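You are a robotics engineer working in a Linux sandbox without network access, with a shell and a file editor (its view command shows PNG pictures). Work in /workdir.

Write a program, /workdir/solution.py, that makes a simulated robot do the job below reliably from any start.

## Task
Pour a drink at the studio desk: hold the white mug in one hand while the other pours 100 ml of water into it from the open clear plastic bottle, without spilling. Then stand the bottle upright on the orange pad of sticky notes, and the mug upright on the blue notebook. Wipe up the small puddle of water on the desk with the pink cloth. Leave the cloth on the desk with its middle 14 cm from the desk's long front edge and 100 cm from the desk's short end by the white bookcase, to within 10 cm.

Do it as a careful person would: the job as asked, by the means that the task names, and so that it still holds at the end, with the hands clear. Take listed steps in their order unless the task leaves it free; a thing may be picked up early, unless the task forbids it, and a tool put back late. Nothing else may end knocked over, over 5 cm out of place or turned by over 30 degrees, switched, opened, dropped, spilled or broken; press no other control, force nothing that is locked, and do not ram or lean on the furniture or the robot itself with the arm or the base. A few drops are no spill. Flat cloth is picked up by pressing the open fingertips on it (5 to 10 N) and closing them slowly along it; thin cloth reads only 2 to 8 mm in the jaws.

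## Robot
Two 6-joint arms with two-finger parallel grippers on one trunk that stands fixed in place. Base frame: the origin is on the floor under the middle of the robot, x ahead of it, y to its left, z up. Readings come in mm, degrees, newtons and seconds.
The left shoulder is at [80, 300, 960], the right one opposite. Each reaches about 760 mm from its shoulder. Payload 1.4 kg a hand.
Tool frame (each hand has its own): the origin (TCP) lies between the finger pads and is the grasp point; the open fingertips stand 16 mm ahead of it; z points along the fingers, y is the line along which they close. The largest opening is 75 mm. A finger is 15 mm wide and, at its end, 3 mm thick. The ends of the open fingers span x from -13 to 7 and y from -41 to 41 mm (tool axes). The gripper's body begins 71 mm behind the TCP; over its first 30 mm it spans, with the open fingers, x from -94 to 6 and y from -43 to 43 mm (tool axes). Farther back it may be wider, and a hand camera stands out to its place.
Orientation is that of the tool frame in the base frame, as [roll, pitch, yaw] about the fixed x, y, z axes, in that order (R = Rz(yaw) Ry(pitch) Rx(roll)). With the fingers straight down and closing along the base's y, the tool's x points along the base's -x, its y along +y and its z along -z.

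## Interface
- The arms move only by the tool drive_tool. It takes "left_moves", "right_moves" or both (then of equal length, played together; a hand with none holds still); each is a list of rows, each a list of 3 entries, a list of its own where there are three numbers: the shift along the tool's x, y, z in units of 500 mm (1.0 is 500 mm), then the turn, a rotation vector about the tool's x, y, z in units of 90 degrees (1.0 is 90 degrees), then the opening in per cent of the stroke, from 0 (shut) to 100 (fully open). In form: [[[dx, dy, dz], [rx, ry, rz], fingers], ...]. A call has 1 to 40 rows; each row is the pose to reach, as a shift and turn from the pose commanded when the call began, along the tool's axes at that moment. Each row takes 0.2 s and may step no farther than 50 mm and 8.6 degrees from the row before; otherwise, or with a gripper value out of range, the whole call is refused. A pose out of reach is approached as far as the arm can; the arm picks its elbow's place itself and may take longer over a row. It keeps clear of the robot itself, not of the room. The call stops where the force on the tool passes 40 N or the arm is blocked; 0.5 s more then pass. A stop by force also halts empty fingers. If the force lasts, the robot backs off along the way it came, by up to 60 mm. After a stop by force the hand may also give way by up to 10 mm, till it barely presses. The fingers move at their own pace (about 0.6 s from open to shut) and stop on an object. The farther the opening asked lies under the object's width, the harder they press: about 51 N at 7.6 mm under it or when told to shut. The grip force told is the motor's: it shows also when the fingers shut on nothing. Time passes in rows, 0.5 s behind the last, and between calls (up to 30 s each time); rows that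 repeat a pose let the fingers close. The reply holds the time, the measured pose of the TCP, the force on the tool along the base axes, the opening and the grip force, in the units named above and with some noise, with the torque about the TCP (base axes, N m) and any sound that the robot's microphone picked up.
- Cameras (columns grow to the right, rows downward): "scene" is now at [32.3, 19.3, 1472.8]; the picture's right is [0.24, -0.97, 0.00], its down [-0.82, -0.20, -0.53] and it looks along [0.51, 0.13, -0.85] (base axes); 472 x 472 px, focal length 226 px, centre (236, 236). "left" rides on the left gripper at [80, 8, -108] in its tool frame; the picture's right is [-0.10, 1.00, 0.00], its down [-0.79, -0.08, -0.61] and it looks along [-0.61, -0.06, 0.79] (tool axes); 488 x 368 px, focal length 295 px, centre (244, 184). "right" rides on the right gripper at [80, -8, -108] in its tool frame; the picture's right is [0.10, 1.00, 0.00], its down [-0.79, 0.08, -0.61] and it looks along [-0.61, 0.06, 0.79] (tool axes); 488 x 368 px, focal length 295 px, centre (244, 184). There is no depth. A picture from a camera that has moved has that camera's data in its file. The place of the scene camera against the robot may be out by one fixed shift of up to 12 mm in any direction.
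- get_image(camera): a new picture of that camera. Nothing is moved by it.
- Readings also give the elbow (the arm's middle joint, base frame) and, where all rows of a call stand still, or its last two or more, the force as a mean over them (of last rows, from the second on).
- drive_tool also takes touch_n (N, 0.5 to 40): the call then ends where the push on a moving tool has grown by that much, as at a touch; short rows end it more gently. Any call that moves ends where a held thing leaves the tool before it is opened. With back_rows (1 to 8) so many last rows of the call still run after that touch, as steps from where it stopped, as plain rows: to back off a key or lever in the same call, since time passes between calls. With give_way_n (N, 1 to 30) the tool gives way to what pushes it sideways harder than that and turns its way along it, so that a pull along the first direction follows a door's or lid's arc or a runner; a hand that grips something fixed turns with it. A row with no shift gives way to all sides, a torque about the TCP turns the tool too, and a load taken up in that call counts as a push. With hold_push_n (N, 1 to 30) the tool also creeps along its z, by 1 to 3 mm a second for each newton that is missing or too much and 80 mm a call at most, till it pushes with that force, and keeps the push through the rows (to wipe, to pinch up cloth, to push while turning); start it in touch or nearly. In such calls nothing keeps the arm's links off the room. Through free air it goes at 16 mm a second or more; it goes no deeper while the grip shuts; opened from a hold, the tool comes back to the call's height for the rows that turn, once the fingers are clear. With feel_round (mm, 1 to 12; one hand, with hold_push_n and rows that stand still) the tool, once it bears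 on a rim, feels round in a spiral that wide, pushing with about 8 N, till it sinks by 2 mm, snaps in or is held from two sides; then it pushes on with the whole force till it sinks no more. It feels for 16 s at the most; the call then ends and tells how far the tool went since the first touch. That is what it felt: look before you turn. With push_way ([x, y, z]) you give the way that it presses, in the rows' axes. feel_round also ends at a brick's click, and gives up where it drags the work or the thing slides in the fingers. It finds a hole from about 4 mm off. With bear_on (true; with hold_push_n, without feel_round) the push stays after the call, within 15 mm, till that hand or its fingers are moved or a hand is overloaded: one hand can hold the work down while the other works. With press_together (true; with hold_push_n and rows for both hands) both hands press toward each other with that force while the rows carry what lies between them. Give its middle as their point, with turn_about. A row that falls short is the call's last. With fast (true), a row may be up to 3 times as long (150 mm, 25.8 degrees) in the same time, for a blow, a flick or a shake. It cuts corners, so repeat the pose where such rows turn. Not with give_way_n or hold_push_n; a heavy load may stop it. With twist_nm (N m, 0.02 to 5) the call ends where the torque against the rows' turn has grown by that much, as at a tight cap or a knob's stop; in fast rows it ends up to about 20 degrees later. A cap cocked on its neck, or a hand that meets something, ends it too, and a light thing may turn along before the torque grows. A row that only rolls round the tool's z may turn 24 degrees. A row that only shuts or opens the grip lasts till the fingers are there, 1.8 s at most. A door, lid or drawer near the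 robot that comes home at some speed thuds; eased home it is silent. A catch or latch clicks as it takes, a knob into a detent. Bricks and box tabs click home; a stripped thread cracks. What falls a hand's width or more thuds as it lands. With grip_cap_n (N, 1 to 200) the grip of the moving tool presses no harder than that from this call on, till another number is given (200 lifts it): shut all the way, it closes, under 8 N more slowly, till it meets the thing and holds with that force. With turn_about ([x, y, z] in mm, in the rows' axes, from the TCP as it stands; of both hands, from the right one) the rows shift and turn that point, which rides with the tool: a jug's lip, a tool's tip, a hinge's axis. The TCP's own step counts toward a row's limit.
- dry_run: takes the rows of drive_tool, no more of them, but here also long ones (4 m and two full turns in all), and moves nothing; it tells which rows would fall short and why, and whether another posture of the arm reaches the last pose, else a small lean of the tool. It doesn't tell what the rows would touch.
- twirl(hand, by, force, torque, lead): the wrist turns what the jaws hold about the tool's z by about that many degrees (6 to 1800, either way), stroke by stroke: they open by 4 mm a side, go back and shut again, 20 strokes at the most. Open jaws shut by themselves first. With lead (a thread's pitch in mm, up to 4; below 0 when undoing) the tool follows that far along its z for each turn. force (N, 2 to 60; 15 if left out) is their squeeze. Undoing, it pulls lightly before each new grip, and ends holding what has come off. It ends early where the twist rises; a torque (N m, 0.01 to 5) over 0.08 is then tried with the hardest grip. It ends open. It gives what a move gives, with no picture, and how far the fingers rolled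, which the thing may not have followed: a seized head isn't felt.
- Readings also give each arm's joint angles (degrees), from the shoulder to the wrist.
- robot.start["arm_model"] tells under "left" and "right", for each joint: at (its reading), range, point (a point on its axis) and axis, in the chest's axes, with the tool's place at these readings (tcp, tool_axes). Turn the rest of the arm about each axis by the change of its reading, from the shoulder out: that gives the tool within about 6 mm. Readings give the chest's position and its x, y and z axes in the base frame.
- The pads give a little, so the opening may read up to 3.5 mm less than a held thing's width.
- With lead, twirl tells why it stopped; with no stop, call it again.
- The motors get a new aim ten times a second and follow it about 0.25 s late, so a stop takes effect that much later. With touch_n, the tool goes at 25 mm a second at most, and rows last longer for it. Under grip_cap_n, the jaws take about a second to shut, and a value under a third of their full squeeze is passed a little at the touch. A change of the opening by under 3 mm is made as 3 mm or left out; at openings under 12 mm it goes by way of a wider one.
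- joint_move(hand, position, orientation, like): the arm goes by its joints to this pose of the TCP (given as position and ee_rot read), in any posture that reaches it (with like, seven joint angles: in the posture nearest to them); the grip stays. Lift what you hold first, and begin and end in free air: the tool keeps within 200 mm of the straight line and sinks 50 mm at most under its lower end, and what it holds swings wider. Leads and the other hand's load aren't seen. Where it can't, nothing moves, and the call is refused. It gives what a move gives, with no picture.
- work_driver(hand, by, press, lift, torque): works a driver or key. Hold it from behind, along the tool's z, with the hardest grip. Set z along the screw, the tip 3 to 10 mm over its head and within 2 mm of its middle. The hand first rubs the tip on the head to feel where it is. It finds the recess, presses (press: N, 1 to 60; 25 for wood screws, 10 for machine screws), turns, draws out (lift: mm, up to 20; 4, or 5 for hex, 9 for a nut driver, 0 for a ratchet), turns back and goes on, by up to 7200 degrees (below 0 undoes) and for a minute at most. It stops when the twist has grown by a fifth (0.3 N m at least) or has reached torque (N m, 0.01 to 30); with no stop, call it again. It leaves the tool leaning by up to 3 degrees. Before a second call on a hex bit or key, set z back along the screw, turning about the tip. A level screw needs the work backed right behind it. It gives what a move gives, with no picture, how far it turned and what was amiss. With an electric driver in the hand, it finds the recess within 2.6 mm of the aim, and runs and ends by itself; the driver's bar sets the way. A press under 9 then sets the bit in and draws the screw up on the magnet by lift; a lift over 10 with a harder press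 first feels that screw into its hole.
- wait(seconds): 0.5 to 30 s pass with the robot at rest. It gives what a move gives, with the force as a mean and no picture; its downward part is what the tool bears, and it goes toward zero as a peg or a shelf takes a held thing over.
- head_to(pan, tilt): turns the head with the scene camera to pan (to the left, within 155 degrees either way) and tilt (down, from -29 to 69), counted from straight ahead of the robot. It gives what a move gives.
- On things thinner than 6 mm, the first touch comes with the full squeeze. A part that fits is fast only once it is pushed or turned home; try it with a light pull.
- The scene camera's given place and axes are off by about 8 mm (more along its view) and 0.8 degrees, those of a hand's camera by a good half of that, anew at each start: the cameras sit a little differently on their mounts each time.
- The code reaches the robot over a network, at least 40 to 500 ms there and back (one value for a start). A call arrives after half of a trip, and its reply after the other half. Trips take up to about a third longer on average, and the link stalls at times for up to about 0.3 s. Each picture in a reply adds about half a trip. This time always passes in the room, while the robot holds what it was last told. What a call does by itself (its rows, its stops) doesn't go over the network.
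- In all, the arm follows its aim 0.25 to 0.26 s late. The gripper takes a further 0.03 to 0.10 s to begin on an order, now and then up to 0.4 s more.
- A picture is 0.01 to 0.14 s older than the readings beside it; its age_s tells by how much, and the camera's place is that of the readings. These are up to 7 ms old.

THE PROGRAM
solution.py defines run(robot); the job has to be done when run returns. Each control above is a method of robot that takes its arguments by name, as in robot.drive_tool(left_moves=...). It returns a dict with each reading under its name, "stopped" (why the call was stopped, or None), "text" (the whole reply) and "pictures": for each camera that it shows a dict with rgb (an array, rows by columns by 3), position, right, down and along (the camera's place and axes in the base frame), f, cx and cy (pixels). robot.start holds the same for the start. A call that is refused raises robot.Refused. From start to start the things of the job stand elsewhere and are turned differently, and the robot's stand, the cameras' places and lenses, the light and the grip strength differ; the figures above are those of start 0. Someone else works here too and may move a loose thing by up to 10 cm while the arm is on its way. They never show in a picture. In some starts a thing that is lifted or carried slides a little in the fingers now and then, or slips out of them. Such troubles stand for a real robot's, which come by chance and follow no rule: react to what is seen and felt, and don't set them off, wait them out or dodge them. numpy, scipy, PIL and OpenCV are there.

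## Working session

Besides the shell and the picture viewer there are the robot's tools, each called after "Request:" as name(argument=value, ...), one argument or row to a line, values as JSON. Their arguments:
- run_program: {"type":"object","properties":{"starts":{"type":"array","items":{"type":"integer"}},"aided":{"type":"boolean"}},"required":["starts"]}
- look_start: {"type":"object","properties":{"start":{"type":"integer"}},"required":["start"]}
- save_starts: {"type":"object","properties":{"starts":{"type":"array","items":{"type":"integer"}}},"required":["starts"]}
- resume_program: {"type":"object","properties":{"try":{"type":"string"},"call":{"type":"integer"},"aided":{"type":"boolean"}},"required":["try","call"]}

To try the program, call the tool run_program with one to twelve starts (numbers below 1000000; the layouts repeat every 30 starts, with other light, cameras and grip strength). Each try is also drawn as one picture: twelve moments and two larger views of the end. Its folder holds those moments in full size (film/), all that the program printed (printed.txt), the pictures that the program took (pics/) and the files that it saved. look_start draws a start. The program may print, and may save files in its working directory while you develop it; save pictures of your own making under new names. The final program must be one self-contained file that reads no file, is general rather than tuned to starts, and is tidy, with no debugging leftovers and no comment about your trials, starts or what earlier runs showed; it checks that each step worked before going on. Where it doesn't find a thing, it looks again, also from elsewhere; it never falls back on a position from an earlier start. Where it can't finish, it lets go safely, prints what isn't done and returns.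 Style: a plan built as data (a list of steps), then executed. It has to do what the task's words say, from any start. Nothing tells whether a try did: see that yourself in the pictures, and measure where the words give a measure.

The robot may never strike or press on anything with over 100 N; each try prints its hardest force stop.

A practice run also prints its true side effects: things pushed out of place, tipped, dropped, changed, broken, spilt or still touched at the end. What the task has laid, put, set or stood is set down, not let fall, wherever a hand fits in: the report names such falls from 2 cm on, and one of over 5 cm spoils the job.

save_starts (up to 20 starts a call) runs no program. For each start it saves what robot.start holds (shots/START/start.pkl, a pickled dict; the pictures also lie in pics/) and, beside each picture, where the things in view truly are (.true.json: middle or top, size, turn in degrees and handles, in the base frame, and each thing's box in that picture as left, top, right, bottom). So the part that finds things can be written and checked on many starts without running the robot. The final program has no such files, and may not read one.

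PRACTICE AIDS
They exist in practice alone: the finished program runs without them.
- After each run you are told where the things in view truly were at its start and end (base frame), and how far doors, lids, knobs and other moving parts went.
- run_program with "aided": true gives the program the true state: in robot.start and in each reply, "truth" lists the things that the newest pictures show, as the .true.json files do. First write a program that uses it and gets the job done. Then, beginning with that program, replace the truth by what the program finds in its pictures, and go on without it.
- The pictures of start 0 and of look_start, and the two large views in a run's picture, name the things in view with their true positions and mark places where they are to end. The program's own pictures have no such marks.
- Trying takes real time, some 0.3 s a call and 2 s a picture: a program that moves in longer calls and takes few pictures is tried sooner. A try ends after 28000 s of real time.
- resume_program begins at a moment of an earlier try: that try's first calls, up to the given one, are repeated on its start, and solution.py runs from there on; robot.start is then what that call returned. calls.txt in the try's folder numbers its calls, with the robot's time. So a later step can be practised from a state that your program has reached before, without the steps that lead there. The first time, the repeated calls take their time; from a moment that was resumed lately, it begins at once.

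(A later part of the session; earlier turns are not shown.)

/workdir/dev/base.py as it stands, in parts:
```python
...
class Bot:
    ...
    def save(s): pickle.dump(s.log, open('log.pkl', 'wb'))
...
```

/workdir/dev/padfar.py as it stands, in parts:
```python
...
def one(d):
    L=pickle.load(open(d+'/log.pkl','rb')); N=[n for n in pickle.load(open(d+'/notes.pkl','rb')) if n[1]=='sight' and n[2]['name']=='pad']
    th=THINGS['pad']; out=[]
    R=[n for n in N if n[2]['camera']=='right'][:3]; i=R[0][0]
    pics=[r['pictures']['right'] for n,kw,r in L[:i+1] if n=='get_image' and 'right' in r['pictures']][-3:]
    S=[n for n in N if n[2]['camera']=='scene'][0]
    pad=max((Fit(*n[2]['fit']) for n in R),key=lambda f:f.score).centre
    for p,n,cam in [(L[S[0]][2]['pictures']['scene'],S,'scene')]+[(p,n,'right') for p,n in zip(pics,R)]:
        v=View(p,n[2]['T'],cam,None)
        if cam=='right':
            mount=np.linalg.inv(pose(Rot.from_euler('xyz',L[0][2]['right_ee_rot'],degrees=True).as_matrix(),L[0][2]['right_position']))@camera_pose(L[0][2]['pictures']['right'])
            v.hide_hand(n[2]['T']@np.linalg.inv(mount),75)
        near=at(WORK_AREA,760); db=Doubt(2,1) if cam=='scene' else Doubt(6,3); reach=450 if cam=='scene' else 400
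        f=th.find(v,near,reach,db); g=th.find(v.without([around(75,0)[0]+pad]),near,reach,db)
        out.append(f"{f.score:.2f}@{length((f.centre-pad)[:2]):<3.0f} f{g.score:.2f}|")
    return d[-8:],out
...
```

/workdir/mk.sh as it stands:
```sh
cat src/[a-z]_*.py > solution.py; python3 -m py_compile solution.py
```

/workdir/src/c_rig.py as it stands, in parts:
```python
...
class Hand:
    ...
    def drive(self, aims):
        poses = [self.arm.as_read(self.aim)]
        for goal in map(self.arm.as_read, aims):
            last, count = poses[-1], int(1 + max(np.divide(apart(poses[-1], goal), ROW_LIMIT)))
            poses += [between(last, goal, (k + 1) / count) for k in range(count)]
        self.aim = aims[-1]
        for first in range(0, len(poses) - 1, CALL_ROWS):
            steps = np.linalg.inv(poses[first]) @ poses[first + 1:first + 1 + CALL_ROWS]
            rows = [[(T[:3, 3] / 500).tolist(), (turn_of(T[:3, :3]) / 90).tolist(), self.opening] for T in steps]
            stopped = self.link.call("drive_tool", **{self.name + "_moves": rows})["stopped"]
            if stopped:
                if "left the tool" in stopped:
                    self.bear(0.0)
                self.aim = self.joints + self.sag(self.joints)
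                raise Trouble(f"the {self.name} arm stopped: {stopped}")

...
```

Request:
run_program(
  starts=[162,163,164,165,166,167,168,169,170],
)

```text
start 162: the program ran to its end; ended at 337 s after 214 calls; force stops 0; side effects: none; picture: runs/030_start162/film.png
truly, at the start (base frame, mm): mug middle [528.0, 3.0, 797.0], turned -56.0 degrees; water bottle middle [624.0, -107.0, 856.0], turned -94.0 degrees; sticky notes middle [732.0, -187.0, 755.0], turned 31.0 degrees; blue notebook middle [387.0, 181.0, 758.0], turned -37.0 degrees; pink microfibre cloth middle [516.0, 594.0, 756.0], its own corners [[428.0, 523.0, 752.0], [438.0, 519.0, 754.0], [440.0, 519.0, 757.0], [434.0, 533.0, 763.0]], 28% lying open; desk side leaf top [785.0, -233.0, 750.0], turned -45.0 degrees; notebook cover middle [387.0, 181.0, 767.0], turned to -0.0 degrees (shut 0.0, open 178.0); ratchet screwdriver middle [295.0, 398.0, 768.0], turned -123.0 degrees; bit case lid middle [290.0, 481.0, 763.0], turned to -0.0 degrees (shut 0.0, open 150.0); knob controller middle [234.0, 618.0, 832.0], turned -46.0 degrees; controller stand middle [242.0, 621.0, 820.0], turned -45.0 degrees; battery charger middle [771.0, 92.0, 765.0], turned -45.0 degrees
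truly, at the end (base frame, mm): mug middle [379.0, 169.0, 815.0], turned -109.0 degrees; water bottle middle [724.0, -184.0, 866.0], turned -102.0 degrees; sticky notes middle [732.0, -187.0, 755.0], turned 31.0 degrees; blue notebook middle [387.0, 181.0, 758.0], turned -37.0 degrees; pink microfibre cloth middle [510.0, 24.0, 769.0], its own corners [[412.0, 13.0, 751.0], [418.0, 8.0, 756.0], [419.0, 7.0, 759.0], [422.0, 31.0, 768.0]], 18% lying open; controller plug middle [308.0, 596.0, 856.0], turned 44.0 degrees; eighth encoder knob middle [262.0, 593.0, 856.0], turned to -0.0 degrees (shut -140.0, open 140.0); twelfth encoder knob middle [245.0, 577.0, 842.0], turned to -0.0 degrees (shut -140.0, open 140.0); sixteenth encoder knob middle [229.0, 562.0, 828.0], turned to -0.0 degrees (shut -140.0, open 140.0); bit case lid middle [290.0, 481.0, 763.0], turned to -0.0 degrees (shut 0.0, open 150.0); ratchet screwdriver middle [295.0, 398.0, 768.0], turned -123.0 degrees; bit case middle [290.0, 481.0, 756.0], turned -72.0 degrees; knob controller middle [234.0, 618.0, 832.0], turned -46.0 degrees; controller stand middle [242.0, 621.0, 820.0], turned -45.0 degrees; notebook cover middle [387.0, 181.0, 767.0], turned to -0.0 degrees (shut 0.0, open 178.0); controller cord middle [457.0, 680.0, 778.0]
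truly, parts that move: notebook cover turns from 0 (shut) to 178 (open) degrees: -0 at the start, -0 to -0 on the way, -0 at the end; bit case lid turns from 0 (shut) to 150 (open) degrees: -0 at the start, -0 to -0 on the way, -0 at the end; right key slides from 0 (shut) to 1 (open) mm: -0 at the start, -0 to -0 on the way, -0 at the end; delete key slides from 0 (shut) to 1 (open) mm: -0 at the start, -0 to -0 on the way, -0 at the end; enter key slides from 0 (shut) to 1 (open) mm: -0 at the start, -0 to -0 on the way, -0 at the end; second shift key slides from 0 (shut) to 1 (open) mm: -0 at the start, -0 to -0 on the way, -0 at the end; eighth encoder knob turns from -140 (shut) to 140 (open) degrees: -0 at the start, -0 to -0 on the way, -0 at the end; twelfth encoder knob turns from -140 (shut) to 140 (open) degrees: -0 at the start, -0 to -0 on the way, -0 at the end
Done; the mug holds about 101 ml.

start 163: the program ran to its end; ended at 341 s after 223 calls; force stops 0; side effects: none; picture: runs/030_start163/film.png
truly, at the start (base frame, mm): mug middle [504.0, -8.0, 797.0], turned -161.0 degrees; water bottle middle [549.0, -127.0, 856.0], turned 132.0 degrees; sticky notes middle [728.0, -124.0, 755.0], turned -135.0 degrees; blue notebook middle [342.0, 149.0, 758.0], turned 151.0 degrees; pink microfibre cloth middle [481.0, 558.0, 756.0], its own corners [[393.0, 487.0, 752.0], [403.0, 483.0, 754.0], [404.0, 483.0, 757.0], [399.0, 498.0, 763.0]], 28% lying open; desk side leaf top [750.0, -269.0, 750.0], turned -45.0 degrees; notebook cover middle [342.0, 149.0, 767.0], turned to -0.0 degrees (shut 0.0, open 178.0); ratchet screwdriver middle [259.0, 363.0, 768.0], turned -123.0 degrees; bit case lid middle [255.0, 445.0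, 763.0], turned to -0.0 degrees (shut 0.0, open 150.0); bit case middle [255.0, 445.0, 756.0], turned -72.0 degrees; knob controller middle [199.0, 583.0, 832.0], turned -46.0 degrees; controller stand middle [207.0, 586.0, 820.0], turned -45.0 degrees; lid middle [693.0, -42.0, 756.0], turned -45.0 degrees; marker pen middle [792.0, 226.0, 759.0], turned 43.0 degrees; battery charger middle [735.0, 57.0, 765.0], turned -45.0 degrees
truly, at the end (base frame, mm): mug middle [321.0, 153.0, 815.0], turned -179.0 degrees; water bottle middle [718.0, -128.0, 866.0], turned 127.0 degrees; sticky notes middle [728.0, -124.0, 755.0], turned -135.0 degrees; blue notebook middle [342.0, 149.0, 758.0], turned 151.0 degrees; pink microfibre cloth middle [476.0, 11.0, 770.0], its own corners [[380.0, -10.0, 751.0], [389.0, -19.0, 753.0], [388.0, -14.0, 756.0], [391.0, 2.0, 768.0]], 18% lying open; desk side leaf top [750.0, -269.0, 750.0], turned -45.0 degrees; controller plug middle [273.0, 561.0, 856.0], turned 44.0 degrees; eighth encoder knob middle [226.0, 557.0, 856.0], turned to -0.0 degrees (shut -140.0, open 140.0); bit case lid middle [255.0, 445.0, 763.0], turned to -0.0 degrees (shut 0.0, open 150.0); bit case middle [255.0, 445.0, 756.0], turned -72.0 degrees; knob controller middle [199.0, 583.0, 832.0], turned -46.0 degrees; ratchet screwdriver middle [259.0, 363.0, 768.0], turned -123.0 degrees; spare lead plug middle [399.0, 542.0, 753.0], turned 61.0 degrees; controller stand middle [207.0, 586.0, 820.0], turned -45.0 degrees; controller cord middle [421.0, 645.0, 778.0]; notebook cover middle [342.0, 149.0, 767.0], turned to -0.0 degrees (shut 0.0, open 178.0)
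truly, parts that move: notebook cover turns from 0 (shut) to 178 (open) degrees: -0 at the start, -0 to -0 on the way, -0 at the end; bit case lid turns from 0 (shut) to 150 (open) degrees: -0 at the start, -0 to -0 on the way, -0 at the end; backslash key slides from 0 (shut) to 1 (open) mm: -0 at the start, -0 to -0 on the way, -0 at the end; delete key slides from 0 (shut) to 1 (open) mm: -0 at the start, -0 to -0 on the way, -0 at the end; right key slides from 0 (shut) to 1 (open) mm: -0 at the start, -0 to -0 on the way, -0 at the end; fourth encoder knob turns from -140 (shut) to 140 (open) degrees: -0 at the start, -0 to -0 on the way, -0 at the end; eighth encoder knob turns from -140 (shut) to 140 (open) degrees: -0 at the start, -0 to -0 on the way, -0 at the end; third encoder knob turns from -140 (shut) to 140 (open) degrees: -0 at the start, -0 to -0 on the way, -0 at the end
Done; the mug holds about 99 ml.

start 164: the program ran to its end; ended at 334 s after 231 calls; force stops 0; side effects: none; picture: runs/030_start164/film.png
truly, at the start (base frame, mm): mug middle [407.0, 9.0, 797.0], turned -121.0 degrees; water bottle middle [569.0, -188.0, 856.0], turned -115.0 degrees; sticky notes middle [721.0, -182.0, 755.0], turned 40.0 degrees; blue notebook middle [263.0, 140.0, 758.0], turned 43.0 degrees; pink microfibre cloth middle [481.0, 558.0, 756.0], its own corners [[393.0, 487.0, 752.0], [403.0, 483.0, 754.0], [404.0, 483.0, 757.0], [399.0, 498.0, 763.0]], 28% lying open; desk side leaf top [750.0, -269.0, 750.0], turned -45.0 degrees; ratchet screwdriver middle [259.0, 363.0, 768.0], turned -123.0 degrees; bit case lid middle [255.0, 445.0, 763.0], turned to -0.0 degrees (shut 0.0, open 150.0); notebook cover middle [263.0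, 140.0, 767.0], turned to -0.0 degrees (shut 0.0, open 178.0); bit case middle [255.0, 445.0, 756.0], turned -72.0 degrees; eleventh encoder knob middle [193.0, 560.0, 842.0], turned to -0.0 degrees (shut -140.0, open 140.0); seventh encoder knob middle [209.0, 575.0, 856.0], turned to -0.0 degrees (shut -140.0, open 140.0); third encoder knob middle [225.0, 591.0, 870.0], turned to -0.0 degrees (shut -140.0, open 140.0); knob controller middle [199.0, 583.0, 832.0], turned -46.0 degrees; controller stand middle [207.0, 586.0, 820.0], turned -45.0 degrees; fourteenth encoder knob middle [159.0, 562.0, 828.0], turned to -0.0 degrees (shut -140.0, open 140.0)
truly, at the end (base frame, mm): mug middle [232.0, 139.0, 815.0], turned -121.0 degrees; water bottle middle [722.0, -189.0, 866.0], turned -97.0 degrees; sticky notes middle [721.0, -182.0, 755.0], turned 40.0 degrees; blue notebook middle [263.0, 140.0, 758.0], turned 43.0 degrees; pink microfibre cloth middle [460.0, 38.0, 767.0], its own corners [[409.0, 134.0, 762.0], [395.0, 112.0, 759.0], [391.0, 114.0, 769.0], [412.0, 120.0, 782.0]], 19% lying open; desk side leaf top [750.0, -269.0, 750.0], turned -45.0 degrees; controller plug middle [273.0, 561.0, 856.0], turned 44.0 degrees; fourth encoder knob middle [243.0, 573.0, 870.0], turned to -0.0 degrees (shut -140.0, open 140.0); eighth encoder knob middle [226.0, 557.0, 856.0], turned to -0.0 degrees (shut -140.0, open 140.0); twelfth encoder knob middle [210.0, 542.0, 842.0], turned to -0.0 degrees (shut -140.0, open 140.0); sixteenth encoder knob middle [194.0, 526.0, 828.0], turned to -0.0 degrees (shut -140.0, open 140.0); bit case lid middle [255.0, 445.0, 763.0], turned to -0.0 degrees (shut 0.0, open 150.0); bit case middle [255.0, 445.0, 756.0], turned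 -72.0 degrees; knob controller middle [199.0, 583.0, 832.0], turned -46.0 degrees; ratchet screwdriver middle [259.0, 363.0, 768.0], turned -123.0 degrees; spare lead plug middle [399.0, 542.0, 753.0], turned 61.0 degrees
truly, parts that move: bit case lid turns from 0 (shut) to 150 (open) degrees: -0 at the start, -0 to -0 on the way, -0 at the end; notebook cover turns from 0 (shut) to 178 (open) degrees: -0 at the start, -0 to -0 on the way, -0 at the end; eleventh encoder knob turns from -140 (shut) to 140 (open) degrees: -0 at the start, -0 to -0 on the way, -0 at the end; seventh encoder knob turns from -140 (shut) to 140 (open) degrees: -0 at the start, -0 to -0 on the way, -0 at the end; third encoder knob turns from -140 (shut) to 140 (open) degrees: -0 at the start, -0 to -0 on the way, -0 at the end; fourteenth encoder knob turns from -140 (shut) to 140 (open) degrees: -0 at the start, -0 to -0 on the way, -0 at the end; second encoder knob turns from -140 (shut) to 140 (open) degrees: -0 at the start, -0 to -0 on the way, -0 at the end; sixth encoder knob turns from -140 (shut) to 140 (open) degrees: -0 at the start, -0 to -0 on the way, -0 at the end
pour 100 ml into the mug: the bottle is not between the fingers
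Done; the mug holds about 100 ml.

start 165: the program ran to its end; ended at 414 s after 224 calls; force stops 0; side effects: none; picture: runs/030_start165/film.png
truly, at the start (base frame, mm): mug middle [459.0, 120.0, 797.0], turned -17.0 degrees; water bottle middle [631.0, 37.0, 856.0], turned 67.0 degrees; sticky notes middle [591.0, -86.0, 755.0], turned -153.0 degrees; blue notebook middle [355.0, 291.0, 758.0], turned -39.0 degrees; pink microfibre cloth middle [516.0, 664.0, 756.0], its own corners [[428.0, 594.0, 752.0], [438.0, 590.0, 754.0], [440.0, 589.0, 757.0], [434.0, 604.0, 763.0]], 28% lying open; desk side leaf top [785.0, -163.0, 750.0], turned -45.0 degrees; notebook cover middle [356.0, 291.0, 767.0], turned to -0.0 degrees (shut 0.0, open 178.0); ratchet screwdriver middle [295.0, 469.0, 768.0], turned -123.0 degrees; battery charger middle [771.0, 163.0, 765.0], turned -45.0 degrees; knob controller middle [234.0, 689.0, 832.0], turned -46.0 degrees; lid middle [728.0, 64.0, 756.0], turned -45.0 degrees; controller stand middle [242.0, 692.0, 820.0], turned -45.0 degrees
truly, at the end (base frame, mm): mug middle [367.0, 296.0, 815.0], turned 36.0 degrees; water bottle middle [595.0, -85.0, 866.0], turned 58.0 degrees; sticky notes middle [591.0, -86.0, 755.0], turned -153.0 degrees; blue notebook middle [355.0, 291.0, 758.0], turned -39.0 degrees; pink microfibre cloth middle [466.0, 129.0, 767.0], its own corners [[372.0, 115.0, 751.0], [377.0, 114.0, 759.0], [379.0, 108.0, 763.0], [381.0, 118.0, 776.0]], 18% lying open; desk side leaf top [785.0, -163.0, 750.0], turned -45.0 degrees; ratchet screwdriver middle [295.0, 469.0, 768.0], turned -123.0 degrees; notebook cover middle [356.0, 291.0, 767.0], turned to -0.0 degrees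 (shut 0.0, open 178.0); bit case lid middle [290.0, 551.0, 763.0], turned to -0.0 degrees (shut 0.0, open 150.0); bit case middle [290.0, 552.0, 756.0], turned -72.0 degrees; spare lead plug middle [436.0, 647.0, 754.0], turned 57.0 degrees; controller cord middle [457.0, 751.0, 778.0]
truly, parts that move: notebook cover turns from 0 (shut) to 178 (open) degrees: -0 at the start, -0 to -0 on the way, -0 at the end; bit case lid turns from 0 (shut) to 150 (open) degrees: -0 at the start, -0 to -0 on the way, -0 at the end; fourth encoder knob turns from -140 (shut) to 140 (open) degrees: -0 at the start, -0 to -0 on the way, -0 at the end; charger switch slides from 0 (shut) to 10 (open) mm: 0 at the start, 0 to 0 on the way, 0 at the end; tape record key slides from 0 (shut) to 4 (open) mm: -0 at the start, -0 to -0 on the way, -0 at the end; tape play key slides from 0 (shut) to 4 (open) mm: -0 at the start, -0 to -0 on the way, -0 at the end; tape rewind key slides from 0 (shut) to 4 (open) mm: -0 at the start, -0 to -0 on the way, -0 at the end; eighth encoder knob turns from -140 (shut) to 140 (open) degrees: -0 at the start, -0 to -0 on the way, -0 at the end
pour 100 ml into the mug: the mug is no longer where it was
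Done; the mug holds about 98 ml.

start 166: the program ran to its end; ended at 381 s after 232 calls; force stops 0; side effects: none; picture: runs/030_start166/film.png
truly, at the start (base frame, mm): mug middle [550.0, 56.0, 797.0], turned -75.0 degrees; water bottle middle [598.0, -140.0, 856.0], turned -128.0 degrees; sticky notes middle [770.0, -245.0, 755.0], turned 36.0 degrees; blue notebook middle [340.0, 147.0, 758.0], turned -138.0 degrees; pink microfibre cloth middle [481.0, 558.0, 756.0], its own corners [[393.0, 487.0, 752.0], [403.0, 483.0, 754.0], [404.0, 483.0, 757.0], [399.0, 498.0, 763.0]], 28% lying open; desk side leaf top [750.0, -269.0, 750.0], turned -45.0 degrees; notebook cover middle [340.0, 146.0, 767.0], turned to -0.0 degrees (shut 0.0, open 178.0); ratchet screwdriver middle [259.0, 363.0, 768.0], turned -123.0 degrees; bit case lid middle [255.0, 445.0, 763.0], turned to -0.0 degrees (shut 0.0, open 150.0); bit case middle [255.0, 445.0, 756.0], turned -72.0 degrees; eleventh encoder knob middle [193.0, 560.0, 842.0], turned to -0.0 degrees (shut -140.0, open 140.0); fifteenth encoder knob middle [177.0, 544.0, 828.0], turned to -0.0 degrees (shut -140.0, open 140.0); seventh encoder knob middle [209.0, 575.0, 856.0], turned to -0.0 degrees (shut -140.0, open 140.0); third encoder knob middle [225.0, 591.0, 870.0], turned to -0.0 degrees (shut -140.0, open 140.0); knob controller middle [199.0, 583.0, 832.0], turned -46.0 degrees; tenth encoder knob middle [175.0, 578.0, 842.0], turned to -0.0 degrees (shut -140.0, open 140.0)
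truly, at the end (base frame, mm): mug middle [324.0, 131.0, 815.0], turned -117.0 degrees; water bottle middle [765.0, -247.0, 866.0], turned -133.0 degrees; sticky notes middle [770.0, -245.0, 755.0], turned 36.0 degrees; blue notebook middle [340.0, 147.0, 758.0], turned -138.0 degrees; pink microfibre cloth middle [493.0, -12.0, 768.0], its own corners [[397.0, -46.0, 753.0], [405.0, -49.0, 759.0], [403.0, -46.0, 765.0], [406.0, -28.0, 776.0]], 18% lying open; desk side leaf top [750.0, -269.0, 750.0], turned -45.0 degrees; controller plug middle [273.0, 561.0, 856.0], turned 44.0 degrees; eighth encoder knob middle [226.0, 557.0, 856.0], turned to -0.0 degrees (shut -140.0, open 140.0); twelfth encoder knob middle [210.0, 542.0, 842.0], turned to -0.0 degrees (shut -140.0, open 140.0); bit case lid middle [255.0, 445.0, 763.0], turned to -0.0 degrees (shut 0.0, open 150.0); bit case middle [255.0, 445.0, 756.0], turned -72.0 degrees; knob controller middle [199.0, 583.0, 832.0], turned -46.0 degrees; ratchet screwdriver middle [259.0, 363.0, 768.0], turned -123.0 degrees; spare lead plug middle [399.0, 542.0, 753.0], turned 61.0 degrees; controller stand middle [207.0, 586.0, 820.0], turned -45.0 degrees; controller cord middle [421.0, 645.0, 778.0]
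truly, parts that move: notebook cover turns from 0 (shut) to 178 (open) degrees: -0 at the start, -0 to -0 on the way, -0 at the end; bit case lid turns from 0 (shut) to 150 (open) degrees: -0 at the start, -0 to -0 on the way, -0 at the end; eleventh encoder knob turns from -140 (shut) to 140 (open) degrees: -0 at the start, -0 to -0 on the way, -0 at the end; fifteenth encoder knob turns from -140 (shut) to 140 (open) degrees: -0 at the start, -0 to -0 on the way, -0 at the end; seventh encoder knob turns from -140 (shut) to 140 (open) degrees: -0 at the start, -0 to -0 on the way, -0 at the end; third encoder knob turns from -140 (shut) to 140 (open) degrees: -0 at the start, -0 to -0 on the way, -0 at the end; tenth encoder knob turns from -140 (shut) to 140 (open) degrees: -0 at the start, -0 to -0 on the way, -0 at the end; second encoder knob turns from -140 (shut) to 140 (open) degrees: -0 at the start, -0 to -0 on the way, -0 at the end
Done; the mug holds about 102 ml.

start 167: the program ran to its end; ended at 351 s after 223 calls; force stops 0; side effects: none; picture: runs/030_start167/film.png
truly, at the start (base frame, mm): mug middle [446.0, 55.0, 797.0], turned -176.0 degrees; water bottle middle [603.0, 6.0, 856.0], turned -121.0 degrees; sticky notes middle [677.0, -201.0, 755.0], turned -172.0 degrees; blue notebook middle [310.0, 203.0, 758.0], turned -62.0 degrees; pink microfibre cloth middle [481.0, 629.0, 756.0], its own corners [[393.0, 558.0, 752.0], [403.0, 554.0, 754.0], [404.0, 554.0, 757.0], [399.0, 569.0, 763.0]], 28% lying open; desk side leaf top [750.0, -198.0, 750.0], turned -45.0 degrees; notebook cover middle [310.0, 203.0, 767.0], turned to -0.0 degrees (shut 0.0, open 178.0); ratchet screwdriver middle [259.0, 434.0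, 768.0], turned -123.0 degrees; battery charger middle [735.0, 127.0, 765.0], turned -45.0 degrees; knob controller middle [199.0, 654.0, 832.0], turned -46.0 degrees; marker pen middle [792.0, 297.0, 759.0], turned 43.0 degrees; controller stand middle [207.0, 656.0, 820.0], turned -45.0 degrees
truly, at the end (base frame, mm): mug middle [291.0, 195.0, 815.0], turned -167.0 degrees; water bottle middle [681.0, -195.0, 866.0], turned -140.0 degrees; sticky notes middle [677.0, -201.0, 755.0], turned -172.0 degrees; blue notebook middle [310.0, 203.0, 758.0], turned -62.0 degrees; pink microfibre cloth middle [464.0, 82.0, 766.0], its own corners [[375.0, 40.0, 751.0], [384.0, 34.0, 755.0], [383.0, 36.0, 758.0], [384.0, 51.0, 767.0]], 18% lying open; desk side leaf top [750.0, -198.0, 750.0], turned -45.0 degrees; ratchet screwdriver middle [259.0, 434.0, 768.0], turned -123.0 degrees; bit case lid middle [255.0, 516.0, 763.0], turned to -0.0 degrees (shut 0.0, open 150.0); bit case middle [255.0, 516.0, 756.0], turned -72.0 degrees; spare lead plug middle [399.0, 613.0, 753.0], turned 61.0 degrees; notebook cover middle [310.0, 203.0, 767.0], turned to -0.0 degrees (shut 0.0, open 178.0); controller cord middle [421.0, 715.0, 778.0]
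truly, parts that move: notebook cover turns from 0 (shut) to 178 (open) degrees: -0 at the start, -0 to -0 on the way, -0 at the end; bit case lid turns from 0 (shut) to 150 (open) degrees: -0 at the start, -0 to -0 on the way, -0 at the end; charger switch slides from 0 (shut) to 10 (open) mm: 0 at the start, 0 to 0 on the way, 0 at the end; tape record key slides from 0 (shut) to 4 (open) mm: -0 at the start, -0 to -0 on the way, -0 at the end; fourth encoder knob turns from -140 (shut) to 140 (open) degrees: -0 at the start, -0 to -0 on the way, -0 at the end; eighth encoder knob turns from -140 (shut) to 140 (open) degrees: -0 at the start, -0 to -0 on the way, -0 at the end; twelfth encoder knob turns from -140 (shut) to 140 (open) degrees: -0 at the start, -0 to -0 on the way, -0 at the end; third encoder knob turns from -140 (shut) to 140 (open) degrees: -0 at the start, -0 to -0 on the way, -0 at the end
Done; the mug holds about 102 ml.

start 168: the program ran to its end; ended at 460 s after 285 calls; force stops 0; side effects: none; picture: runs/030_start168/film.png
truly, at the start (base frame, mm): mug middle [483.0, -43.0, 797.0], turned 165.0 degrees; water bottle middle [613.0, -127.0, 856.0], turned -128.0 degrees; sticky notes middle [686.0, -236.0, 755.0], turned -164.0 degrees; blue notebook middle [336.0, 183.0, 758.0], turned 134.0 degrees; pink microfibre cloth middle [516.0, 594.0, 756.0], its own corners [[428.0, 523.0, 752.0], [438.0, 519.0, 754.0], [440.0, 519.0, 757.0], [434.0, 533.0, 763.0]], 28% lying open; desk side leaf top [785.0, -233.0, 750.0], turned -45.0 degrees; notebook cover middle [336.0, 183.0, 767.0], turned to -0.0 degrees (shut 0.0, open 178.0); ratchet screwdriver middle [295.0, 398.0, 768.0], turned -123.0 degrees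; bit case lid middle [290.0, 481.0, 763.0], turned to -0.0 degrees (shut 0.0, open 150.0); bit case middle [290.0, 481.0, 756.0], turned -72.0 degrees; third encoder knob middle [261.0, 626.0, 870.0], turned to -0.0 degrees (shut -140.0, open 140.0); knob controller middle [234.0, 618.0, 832.0], turned -46.0 degrees; tenth encoder knob middle [211.0, 613.0, 842.0], turned to -0.0 degrees (shut -140.0, open 140.0); controller stand middle [242.0, 621.0, 820.0], turned -45.0 degrees; second encoder knob middle [243.0, 644.0, 870.0], turned to -0.0 degrees (shut -140.0, open 140.0); thirteenth encoder knob middle [177.0, 616.0, 828.0], turned to -0.0 degrees (shut -140.0, open 140.0)
truly, at the end (base frame, mm): mug middle [326.0, 183.0, 815.0], turned 179.0 degrees; water bottle middle [692.0, -234.0, 866.0], turned -127.0 degrees; sticky notes middle [686.0, -236.0, 755.0], turned -163.0 degrees; blue notebook middle [336.0, 183.0, 758.0], turned 134.0 degrees; pink microfibre cloth middle [494.0, 64.0, 767.0], its own corners [[429.0, 39.0, 756.0], [414.0, 14.0, 751.0], [412.0, 16.0, 753.0], [410.0, 43.0, 758.0]], 19% lying open; desk side leaf top [785.0, -233.0, 750.0], turned -45.0 degrees; controller plug middle [308.0, 596.0, 856.0], turned 44.0 degrees; bit case lid middle [290.0, 481.0, 763.0], turned to -0.0 degrees (shut 0.0, open 150.0); ratchet screwdriver middle [295.0, 398.0, 768.0], turned -123.0 degrees; bit case middle [290.0, 481.0, 756.0], turned -72.0 degrees; knob controller middle [234.0, 618.0, 832.0], turned -46.0 degrees; controller stand middle [242.0, 621.0, 820.0], turned -45.0 degrees; spare lead plug middle [435.0, 579.0, 753.0], turned 63.0 degrees; notebook cover middle [336.0, 183.0, 767.0], turned to -0.0 degrees (shut 0.0, open 178.0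); controller cord middle [457.0, 680.0, 778.0]
truly, parts that move: notebook cover turns from 0 (shut) to 178 (open) degrees: -0 at the start, -0 to -0 on the way, -0 at the end; bit case lid turns from 0 (shut) to 150 (open) degrees: -0 at the start, -0 to -0 on the way, -0 at the end; third encoder knob turns from -140 (shut) to 140 (open) degrees: -0 at the start, -0 to -0 on the way, -0 at the end; tenth encoder knob turns from -140 (shut) to 140 (open) degrees: -0 at the start, -0 to -0 on the way, -0 at the end; second encoder knob turns from -140 (shut) to 140 (open) degrees: -0 at the start, -0 to -0 on the way, -0 at the end; thirteenth encoder knob turns from -140 (shut) to 140 (open) degrees: -0 at the start, -0 to -0 on the way, -0 at the end; first encoder knob turns from -140 (shut) to 140 (open) degrees: -0 at the start, -0 to -0 on the way, -0 at the end; fifth encoder knob turns from -140 (shut) to 140 (open) degrees: -0 at the start, -0 to -0 on the way, -0 at the end
pour 100 ml into the mug: the right arm stopped: stopped in row 8 (right hand): the held thing left the tool; the commanded pose is now the measured one
Done; the mug holds about 101 ml.

start 169: the program ran to its end; ended at 518 s after 276 calls; force stops 0; side effects: none; picture: runs/030_start169/film.png
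truly, at the start (base frame, mm): mug middle [430.0, -58.0, 797.0], turned -31.0 degrees; water bottle middle [673.0, -129.0, 856.0], turned 159.0 degrees; sticky notes middle [593.0, -253.0, 755.0], turned -122.0 degrees; blue notebook middle [353.0, 176.0, 758.0], turned -172.0 degrees; pink microfibre cloth middle [481.0, 558.0, 756.0], its own corners [[393.0, 487.0, 752.0], [403.0, 483.0, 754.0], [404.0, 483.0, 757.0], [399.0, 498.0, 763.0]], 28% lying open; desk side leaf top [750.0, -269.0, 750.0], turned -45.0 degrees; notebook cover middle [353.0, 176.0, 767.0], turned to -0.0 degrees (shut 0.0, open 178.0); ratchet screwdriver middle [259.0, 363.0, 768.0], turned -123.0 degrees; bit case lid middle [255.0, 445.0, 763.0], turned to -0.0 degrees (shut 0.0, open 150.0); bit case middle [255.0, 445.0, 756.0], turned -72.0 degrees; knob controller middle [199.0, 583.0, 832.0], turned -46.0 degrees; controller stand middle [207.0, 586.0, 820.0], turned -45.0 degrees; lid middle [693.0, -42.0, 756.0], turned -45.0 degrees; marker pen middle [792.0, 226.0, 759.0], turned 43.0 degrees; battery charger middle [735.0, 57.0, 765.0], turned -45.0 degrees
truly, at the end (base frame, mm): mug middle [349.0, 166.0, 815.0], turned -112.0 degrees; water bottle middle [606.0, -249.0, 866.0], turned 139.0 degrees; sticky notes middle [593.0, -253.0, 755.0], turned -122.0 degrees; blue notebook middle [353.0, 176.0, 758.0], turned -172.0 degrees; pink microfibre cloth middle [489.0, -3.0, 766.0], its own corners [[384.0, -18.0, 751.0], [392.0, 2.0, 751.0], [391.0, -3.0, 754.0], [399.0, 10.0, 757.0]], 18% lying open; desk side leaf top [750.0, -269.0, 750.0], turned -45.0 degrees; controller plug middle [273.0, 561.0, 856.0], turned 44.0 degrees; fourth encoder knob middle [243.0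, 573.0, 870.0], turned to -0.0 degrees (shut -140.0, open 140.0); eighth encoder knob middle [226.0, 557.0, 856.0], turned to -0.0 degrees (shut -140.0, open 140.0); bit case lid middle [255.0, 445.0, 763.0], turned to -0.0 degrees (shut 0.0, open 150.0); bit case middle [255.0, 445.0, 756.0], turned -72.0 degrees; knob controller middle [199.0, 583.0, 832.0], turned -46.0 degrees; ratchet screwdriver middle [259.0, 363.0, 768.0], turned -123.0 degrees; controller stand middle [207.0, 586.0, 820.0], turned -45.0 degrees; controller cord middle [421.0, 645.0, 778.0]; notebook cover middle [353.0, 176.0, 767.0], turned to -0.0 degrees (shut 0.0, open 178.0)
truly, parts that move: notebook cover turns from 0 (shut) to 178 (open) degrees: -0 at the start, -0 to -0 on the way, -0 at the end; bit case lid turns from 0 (shut) to 150 (open) degrees: -0 at the start, -0 to -0 on the way, -0 at the end; backslash key slides from 0 (shut) to 1 (open) mm: -0 at the start, -0 to -0 on the way, -0 at the end; delete key slides from 0 (shut) to 1 (open) mm: -0 at the start, -0 to -0 on the way, -0 at the end; enter key slides from 0 (shut) to 1 (open) mm: -0 at the start, -0 to -0 on the way, -0 at the end; fourth encoder knob turns from -140 (shut) to 140 (open) degrees: -0 at the start, -0 to -0 on the way, -0 at the end; eighth encoder knob turns from -140 (shut) to 140 (open) degrees: -0 at the start, -0 to -0 on the way, -0 at the end; charger switch slides from 0 (shut) to 10 (open) mm: 0 at the start, 0 to 0 on the way, 0 at the end
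pour 100 ml into the mug: the right arm stopped: stopped in row 10 (right hand): the held thing left the tool; the commanded pose is now the measured one
pour 100 ml into the mug: the right arm stopped: stopped in row 1 (right hand): the held thing left the tool; the commanded pose is now the measured one
Done; the mug holds about 99 ml.

start 170: the program ran to its end; ended at 184 s after 92 calls; force stops 9, the hardest at 40 N; side effects: none; picture: runs/030_start170/film.png
truly, at the start (base frame, mm): mug middle [483.0, 20.0, 797.0], turned 107.0 degrees; water bottle middle [760.0, -84.0, 856.0], turned 12.0 degrees; sticky notes middle [612.0, -190.0, 755.0], turned -64.0 degrees; blue notebook middle [358.0, 196.0, 758.0], turned 107.0 degrees; pink microfibre cloth middle [516.0, 594.0, 756.0], its own corners [[428.0, 523.0, 752.0], [438.0, 519.0, 754.0], [440.0, 519.0, 757.0], [434.0, 533.0, 763.0]], 28% lying open; desk side leaf top [785.0, -233.0, 750.0], turned -45.0 degrees; notebook cover middle [358.0, 197.0, 767.0], turned to -0.0 degrees (shut 0.0, open 178.0); ratchet screwdriver middle [295.0, 398.0, 768.0], turned -123.0 degrees; knob controller middle [234.0, 618.0, 832.0], turned -46.0 degrees; controller stand middle [242.0, 621.0, 820.0], turned -45.0 degrees; battery charger middle [771.0, 92.0, 765.0], turned -45.0 degrees
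truly, at the end (base frame, mm): mug middle [482.0, 20.0, 797.0], turned 106.0 degrees; water bottle middle [760.0, -84.0, 856.0], turned 12.0 degrees; sticky notes middle [612.0, -190.0, 755.0], turned -64.0 degrees; blue notebook middle [358.0, 196.0, 758.0], turned 107.0 degrees; pink microfibre cloth middle [516.0, 594.0, 756.0], its own corners [[428.0, 523.0, 752.0], [438.0, 519.0, 754.0], [440.0, 519.0, 757.0], [434.0, 533.0, 763.0]], 28% lying open; desk side leaf top [785.0, -233.0, 750.0], turned -45.0 degrees; notebook cover middle [358.0, 197.0, 767.0], turned to -0.0 degrees (shut 0.0, open 178.0); lid middle [728.0, -7.0, 756.0], turned -45.0 degrees; charger switch middle [758.0, 48.0, 775.0], slid to 0.0 (shut 0.0, open 10.0); battery charger middle [771.0, 92.0, 765.0], turned -45.0 degrees; rechargeable cell middle [801.0, 12.0, 757.0], turned -59.0 degrees; rechargeable cell middle [841.0, -4.0, 757.0], turned -39.0 degrees
truly, parts that move: notebook cover turns from 0 (shut) to 178 (open) degrees: -0 at the start, -0 to -0 on the way, -0 at the end; delete key slides from 0 (shut) to 1 (open) mm: -0 at the start, -0 to -0 on the way, -0 at the end; enter key slides from 0 (shut) to 1 (open) mm: -0 at the start, -0 to -0 on the way, -0 at the end; second shift key slides from 0 (shut) to 1 (open) mm: -0 at the start, -0 to -0 on the way, -0 at the end; bit case lid turns from 0 (shut) to 150 (open) degrees: -0 at the start, -0 to -0 on the way, -0 at the end; charger switch slides from 0 (shut) to 10 (open) mm: 0 at the start, 0 to 0 on the way, 0 at the end; fourth encoder knob turns from -140 (shut) to 140 (open) degrees: -0 at the start, -0 to -0 on the way, -0 at the end; eighth encoder knob turns from -140 (shut) to 140 (open) degrees: -0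 at the start, -0 to -0 on the way, -0 at the end
pour 100 ml into the mug: the left arm stopped: stopped in row 3 (left hand): the force on the tool passed its limit at 40 N (the readings are from after the stop); the commanded pose is now the measured one
pour 100 ml into the mug: the left arm stopped: stopped in row 2 (left hand): the force on the tool passed its limit at 40 N (the readings are from after the stop); the commanded pose is now the measured one
pour 100 ml into the mug: the left arm stopped: stopped in row 4 (left hand): the force on the tool passed its limit at 40 N (the readings are from after the stop); the commanded pose is now the measured one
pour 100 ml into the mug: the left arm stopped: stopped in row 4 (left hand): the force on the tool passed its limit at 40 N (the readings are from after the stop); the commanded pose is now the measured one
pour 100 ml into the mug: the left arm stopped: stopped in row 2 (left hand): the force on the tool passed its limit at 40 N (the readings are from after the stop); the commanded pose is now the measured one
pour 100 ml into the mug: the left arm stopped: stopped in row 3 (left hand): the force on the tool passed its limit at 40 N (the readings are from after the stop); the commanded pose is now the measured one
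pour 100 ml into the mug: the left arm stopped: stopped in row 3 (left hand): the force on the tool passed its limit at 40 N (the readings are from after the stop); the commanded pose is now the measured one
pour 100 ml into the mug: the left arm stopped: stopped in row 4 (left hand): the force on the tool passed its limit at 40 N (the readings are from after the stop); the commanded pose is now the measured one
Not done: pour 100 ml into the mug; stand the bottle on the pad; stand the mug on the notebook; find the puddle; wipe up the puddle; leave the cloth in its place
```

```bash
cd /workdir
cat runs/030_start170/calls.txt | tr '\n' ';' | sed 's/drive_tool/D/g; s/get_image/I/g'; echo; ls runs/030_start170/pics | grep png | tr '\n' ' '
```

```text
1 2.4 s D;2 5.3 s D;3 6.7 s head_to;4 6.8 s I;5 10.0 s I;6 15.0 s D;7 15.2 s I;8 18.7 s D;9 18.9 s I;10 21.1 s D;11 21.2 s I;12 33.1 s D;13 33.3 s I;14 38.4 s D;15 38.6 s I;16 42.0 s D;17 42.2 s I;18 44.4 s D;19 44.7 s I;20 53.3 s D;21 53.5 s I;22 56.3 s D;23 58.0 s D;24 59.0 s D;25 59.9 s D;26 60.1 s I;27 61.6 s D;28 62.7 s D;29 66.8 s D;30 68.1 s D;31 69.8 s D;32 70.0 s I;33 72.4 s D;34 74.3 s D;35 76.0 s D;36 77.1 s D;37 81.0 s D;38 83.3 s D;39 85.0 s D;40 85.2 s I;41 87.4 s D;42 89.4 s D;43 90.6 s D;44 92.2 s D;45 96.8 s D;46 97.7 s D;47 99.3 s D;48 99.5 s I;49 102.0 s D;50 104.0 s D;51 105.2 s D;52 106.6 s D;53 110.5 s D;54 113.2 s D;55 114.9 s D;56 115.0 s I;57 117.5 s D;58 119.5 s D;59 120.6 s D;60 121.8 s D;61 122.0 s I;62 123.6 s D;63 124.8 s D;64 128.9 s D;65 132.2 s D;66 133.7 s D;67 133.9 s I;68 136.1 s D;69 137.9 s D;70 139.0 s D;71 140.2 s D;72 141.1 s D;73 143.6 s D;74 143.8 s I;75 149.8 s D;76 149.9 s I;77 154.9 s D;78 155.1 s I;79 158.0 s D;80 159.9 s D;81 161.4 s D;82 162.6 s D;83 166.1 s D;84 169.0 s D;85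 170.5 s D;86 170.7 s I;87 173.0 s D;88 174.9 s D;89 176.0 s D;90 177.6 s D;91 181.5 s D;92 183.7 s D;
000_left.png 000_right.png 000_scene.png 005_scene.png 006_right.png 009_right.png 011_right.png 014_right.png 017_left.png 020_left.png 022_left.png 025_left.png 028_left.png 034_left.png 041_left.png 051_left.png 061_left.png 071_left.png 077_left.png 085_left.png 093_left.png 096_scene.png 098_left.png 108_left.png 
```

View /workdir/runs/030_start170/film.png

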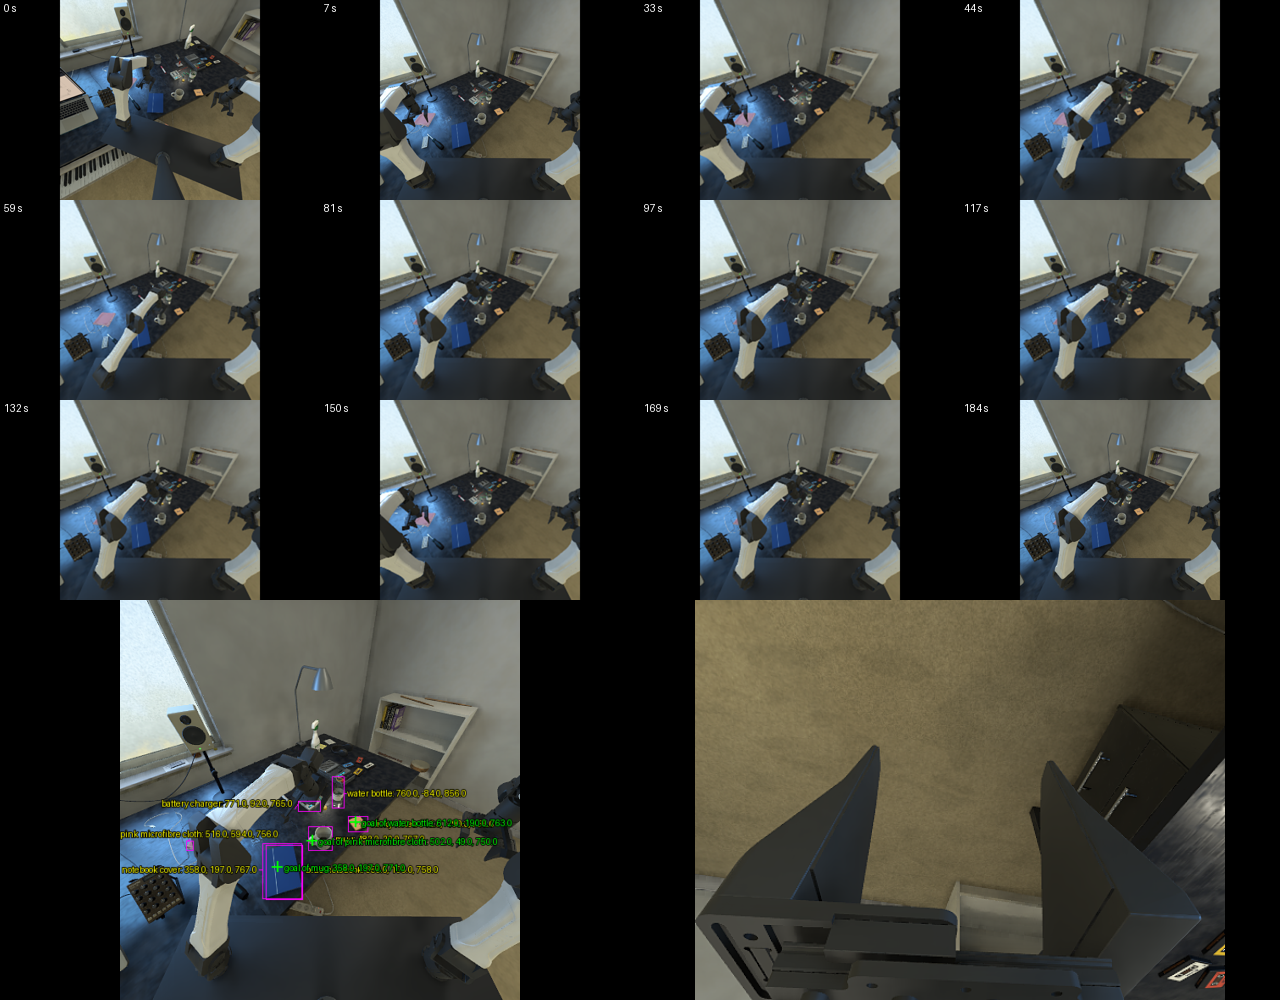

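```bash
cd /workdir && sh mk.sh && python3 - <<'E'
from PIL import Image
ims=[Image.open(f'runs/030_start170/pics/{n}_left.png') for n in ('028','034','077')]+[Image.open('runs/030_start170/film/04_59s.png').resize((368,368))]
W=sum(i.width for i in ims[:2]); M=Image.new('RGB',(W,736))
for k,i in enumerate(ims): M.paste(i,(488*(k%2),368*(k//2)))
M.save('m.png')
E
```

```text
(no output)
```

View /workdir/m.png

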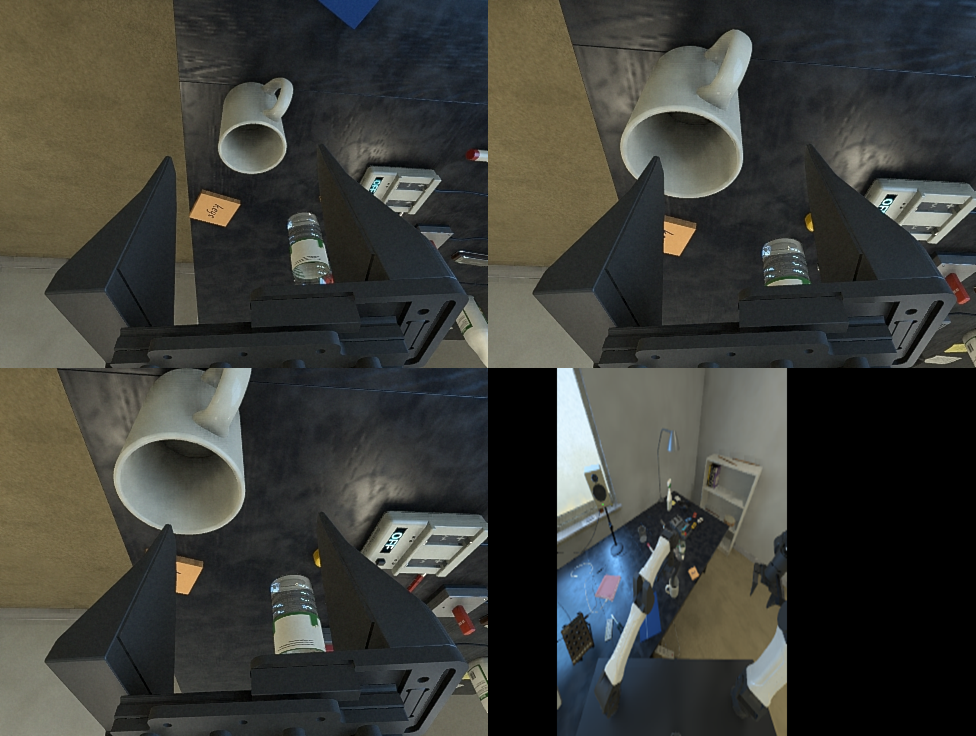

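Request:
run_program(
  starts=[170],
)

```text
start 170: the program ran to its end; ended at 179 s after 85 calls; force stops 8, the hardest at 40 N; side effects: none; picture: runs/031_start170/film.png
truly, at the start (base frame, mm): mug middle [483.0, 20.0, 797.0], turned 107.0 degrees; water bottle middle [760.0, -84.0, 856.0], turned 12.0 degrees; sticky notes middle [612.0, -190.0, 755.0], turned -64.0 degrees; blue notebook middle [358.0, 196.0, 758.0], turned 107.0 degrees; pink microfibre cloth middle [516.0, 594.0, 756.0], its own corners [[428.0, 523.0, 752.0], [438.0, 519.0, 754.0], [440.0, 519.0, 757.0], [434.0, 533.0, 763.0]], 28% lying open; desk side leaf top [785.0, -233.0, 750.0], turned -45.0 degrees; notebook cover middle [358.0, 197.0, 767.0], turned to -0.0 degrees (shut 0.0, open 178.0); ratchet screwdriver middle [295.0, 398.0, 768.0], turned -123.0 degrees; knob controller middle [234.0, 618.0, 832.0], turned -46.0 degrees; controller stand middle [242.0, 621.0, 820.0], turned -45.0 degrees; battery charger middle [771.0, 92.0, 765.0], turned -45.0 degrees
truly, at the end (base frame, mm): mug middle [478.0, 22.0, 797.0], turned 109.0 degrees; water bottle middle [760.0, -84.0, 856.0], turned 12.0 degrees; sticky notes middle [612.0, -190.0, 755.0], turned -64.0 degrees; blue notebook middle [358.0, 196.0, 758.0], turned 107.0 degrees; desk side leaf top [785.0, -233.0, 750.0], turned -45.0 degrees; notebook cover middle [358.0, 197.0, 767.0], turned to -0.0 degrees (shut 0.0, open 178.0); lid middle [728.0, -7.0, 756.0], turned -45.0 degrees; battery charger middle [771.0, 92.0, 765.0], turned -45.0 degrees; ratchet screwdriver middle [295.0, 398.0, 768.0], turned -123.0 degrees
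truly, parts that move: notebook cover turns from 0 (shut) to 178 (open) degrees: -0 at the start, -0 to -0 on the way, -0 at the end; delete key slides from 0 (shut) to 1 (open) mm: -0 at the start, -0 to -0 on the way, -0 at the end; enter key slides from 0 (shut) to 1 (open) mm: -0 at the start, -0 to -0 on the way, -0 at the end; second shift key slides from 0 (shut) to 1 (open) mm: -0 at the start, -0 to -0 on the way, -0 at the end; bit case lid turns from 0 (shut) to 150 (open) degrees: -0 at the start, -0 to -0 on the way, -0 at the end; charger switch slides from 0 (shut) to 10 (open) mm: 0 at the start, 0 to 0 on the way, 0 at the end; fourth encoder knob turns from -140 (shut) to 140 (open) degrees: -0 at the start, -0 to -0 on the way, -0 at the end; eighth encoder knob turns from -140 (shut) to 140 (open) degrees: -0 at the start, -0 to -0 on the way, -0 at the end
27 pour 100 ml into the mug: the left arm stopped: stopped in row 1 (left hand): the force on the tool passed its limit at 40 N (the readings are from after the stop); the commanded pose is now the measured one
34 pour 100 ml into the mug: the mug is no longer where it was
44 pour 100 ml into the mug: the left arm stopped: stopped in row 2 (left hand): the force on the tool passed its limit at 40 N (the readings are from after the stop); the commanded pose is now the measured one
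52 pour 100 ml into the mug: the left arm stopped: stopped in row 3 (left hand): the force on the tool passed its limit at 40 N (the readings are from after the stop); the commanded pose is now the measured one
60 pour 100 ml into the mug: the mug is no longer where it was
68 pour 100 ml into the mug: the left arm stopped: stopped in row 4 (left hand): the force on the tool passed its limit at 40 N (the readings are from after the stop); the commanded pose is now the measured one
75 pour 100 ml into the mug: the mug is no longer where it was
83 pour 100 ml into the mug: the left arm stopped: stopped in row 2 (left hand): the force on the tool passed its limit at 40 N (the readings are from after the stop); the commanded pose is now the measured one
85 Not done: pour 100 ml into the mug; stand the bottle on the pad; stand the mug on the notebook; find the puddle; wipe up the puddle; leave the cloth in its place
```

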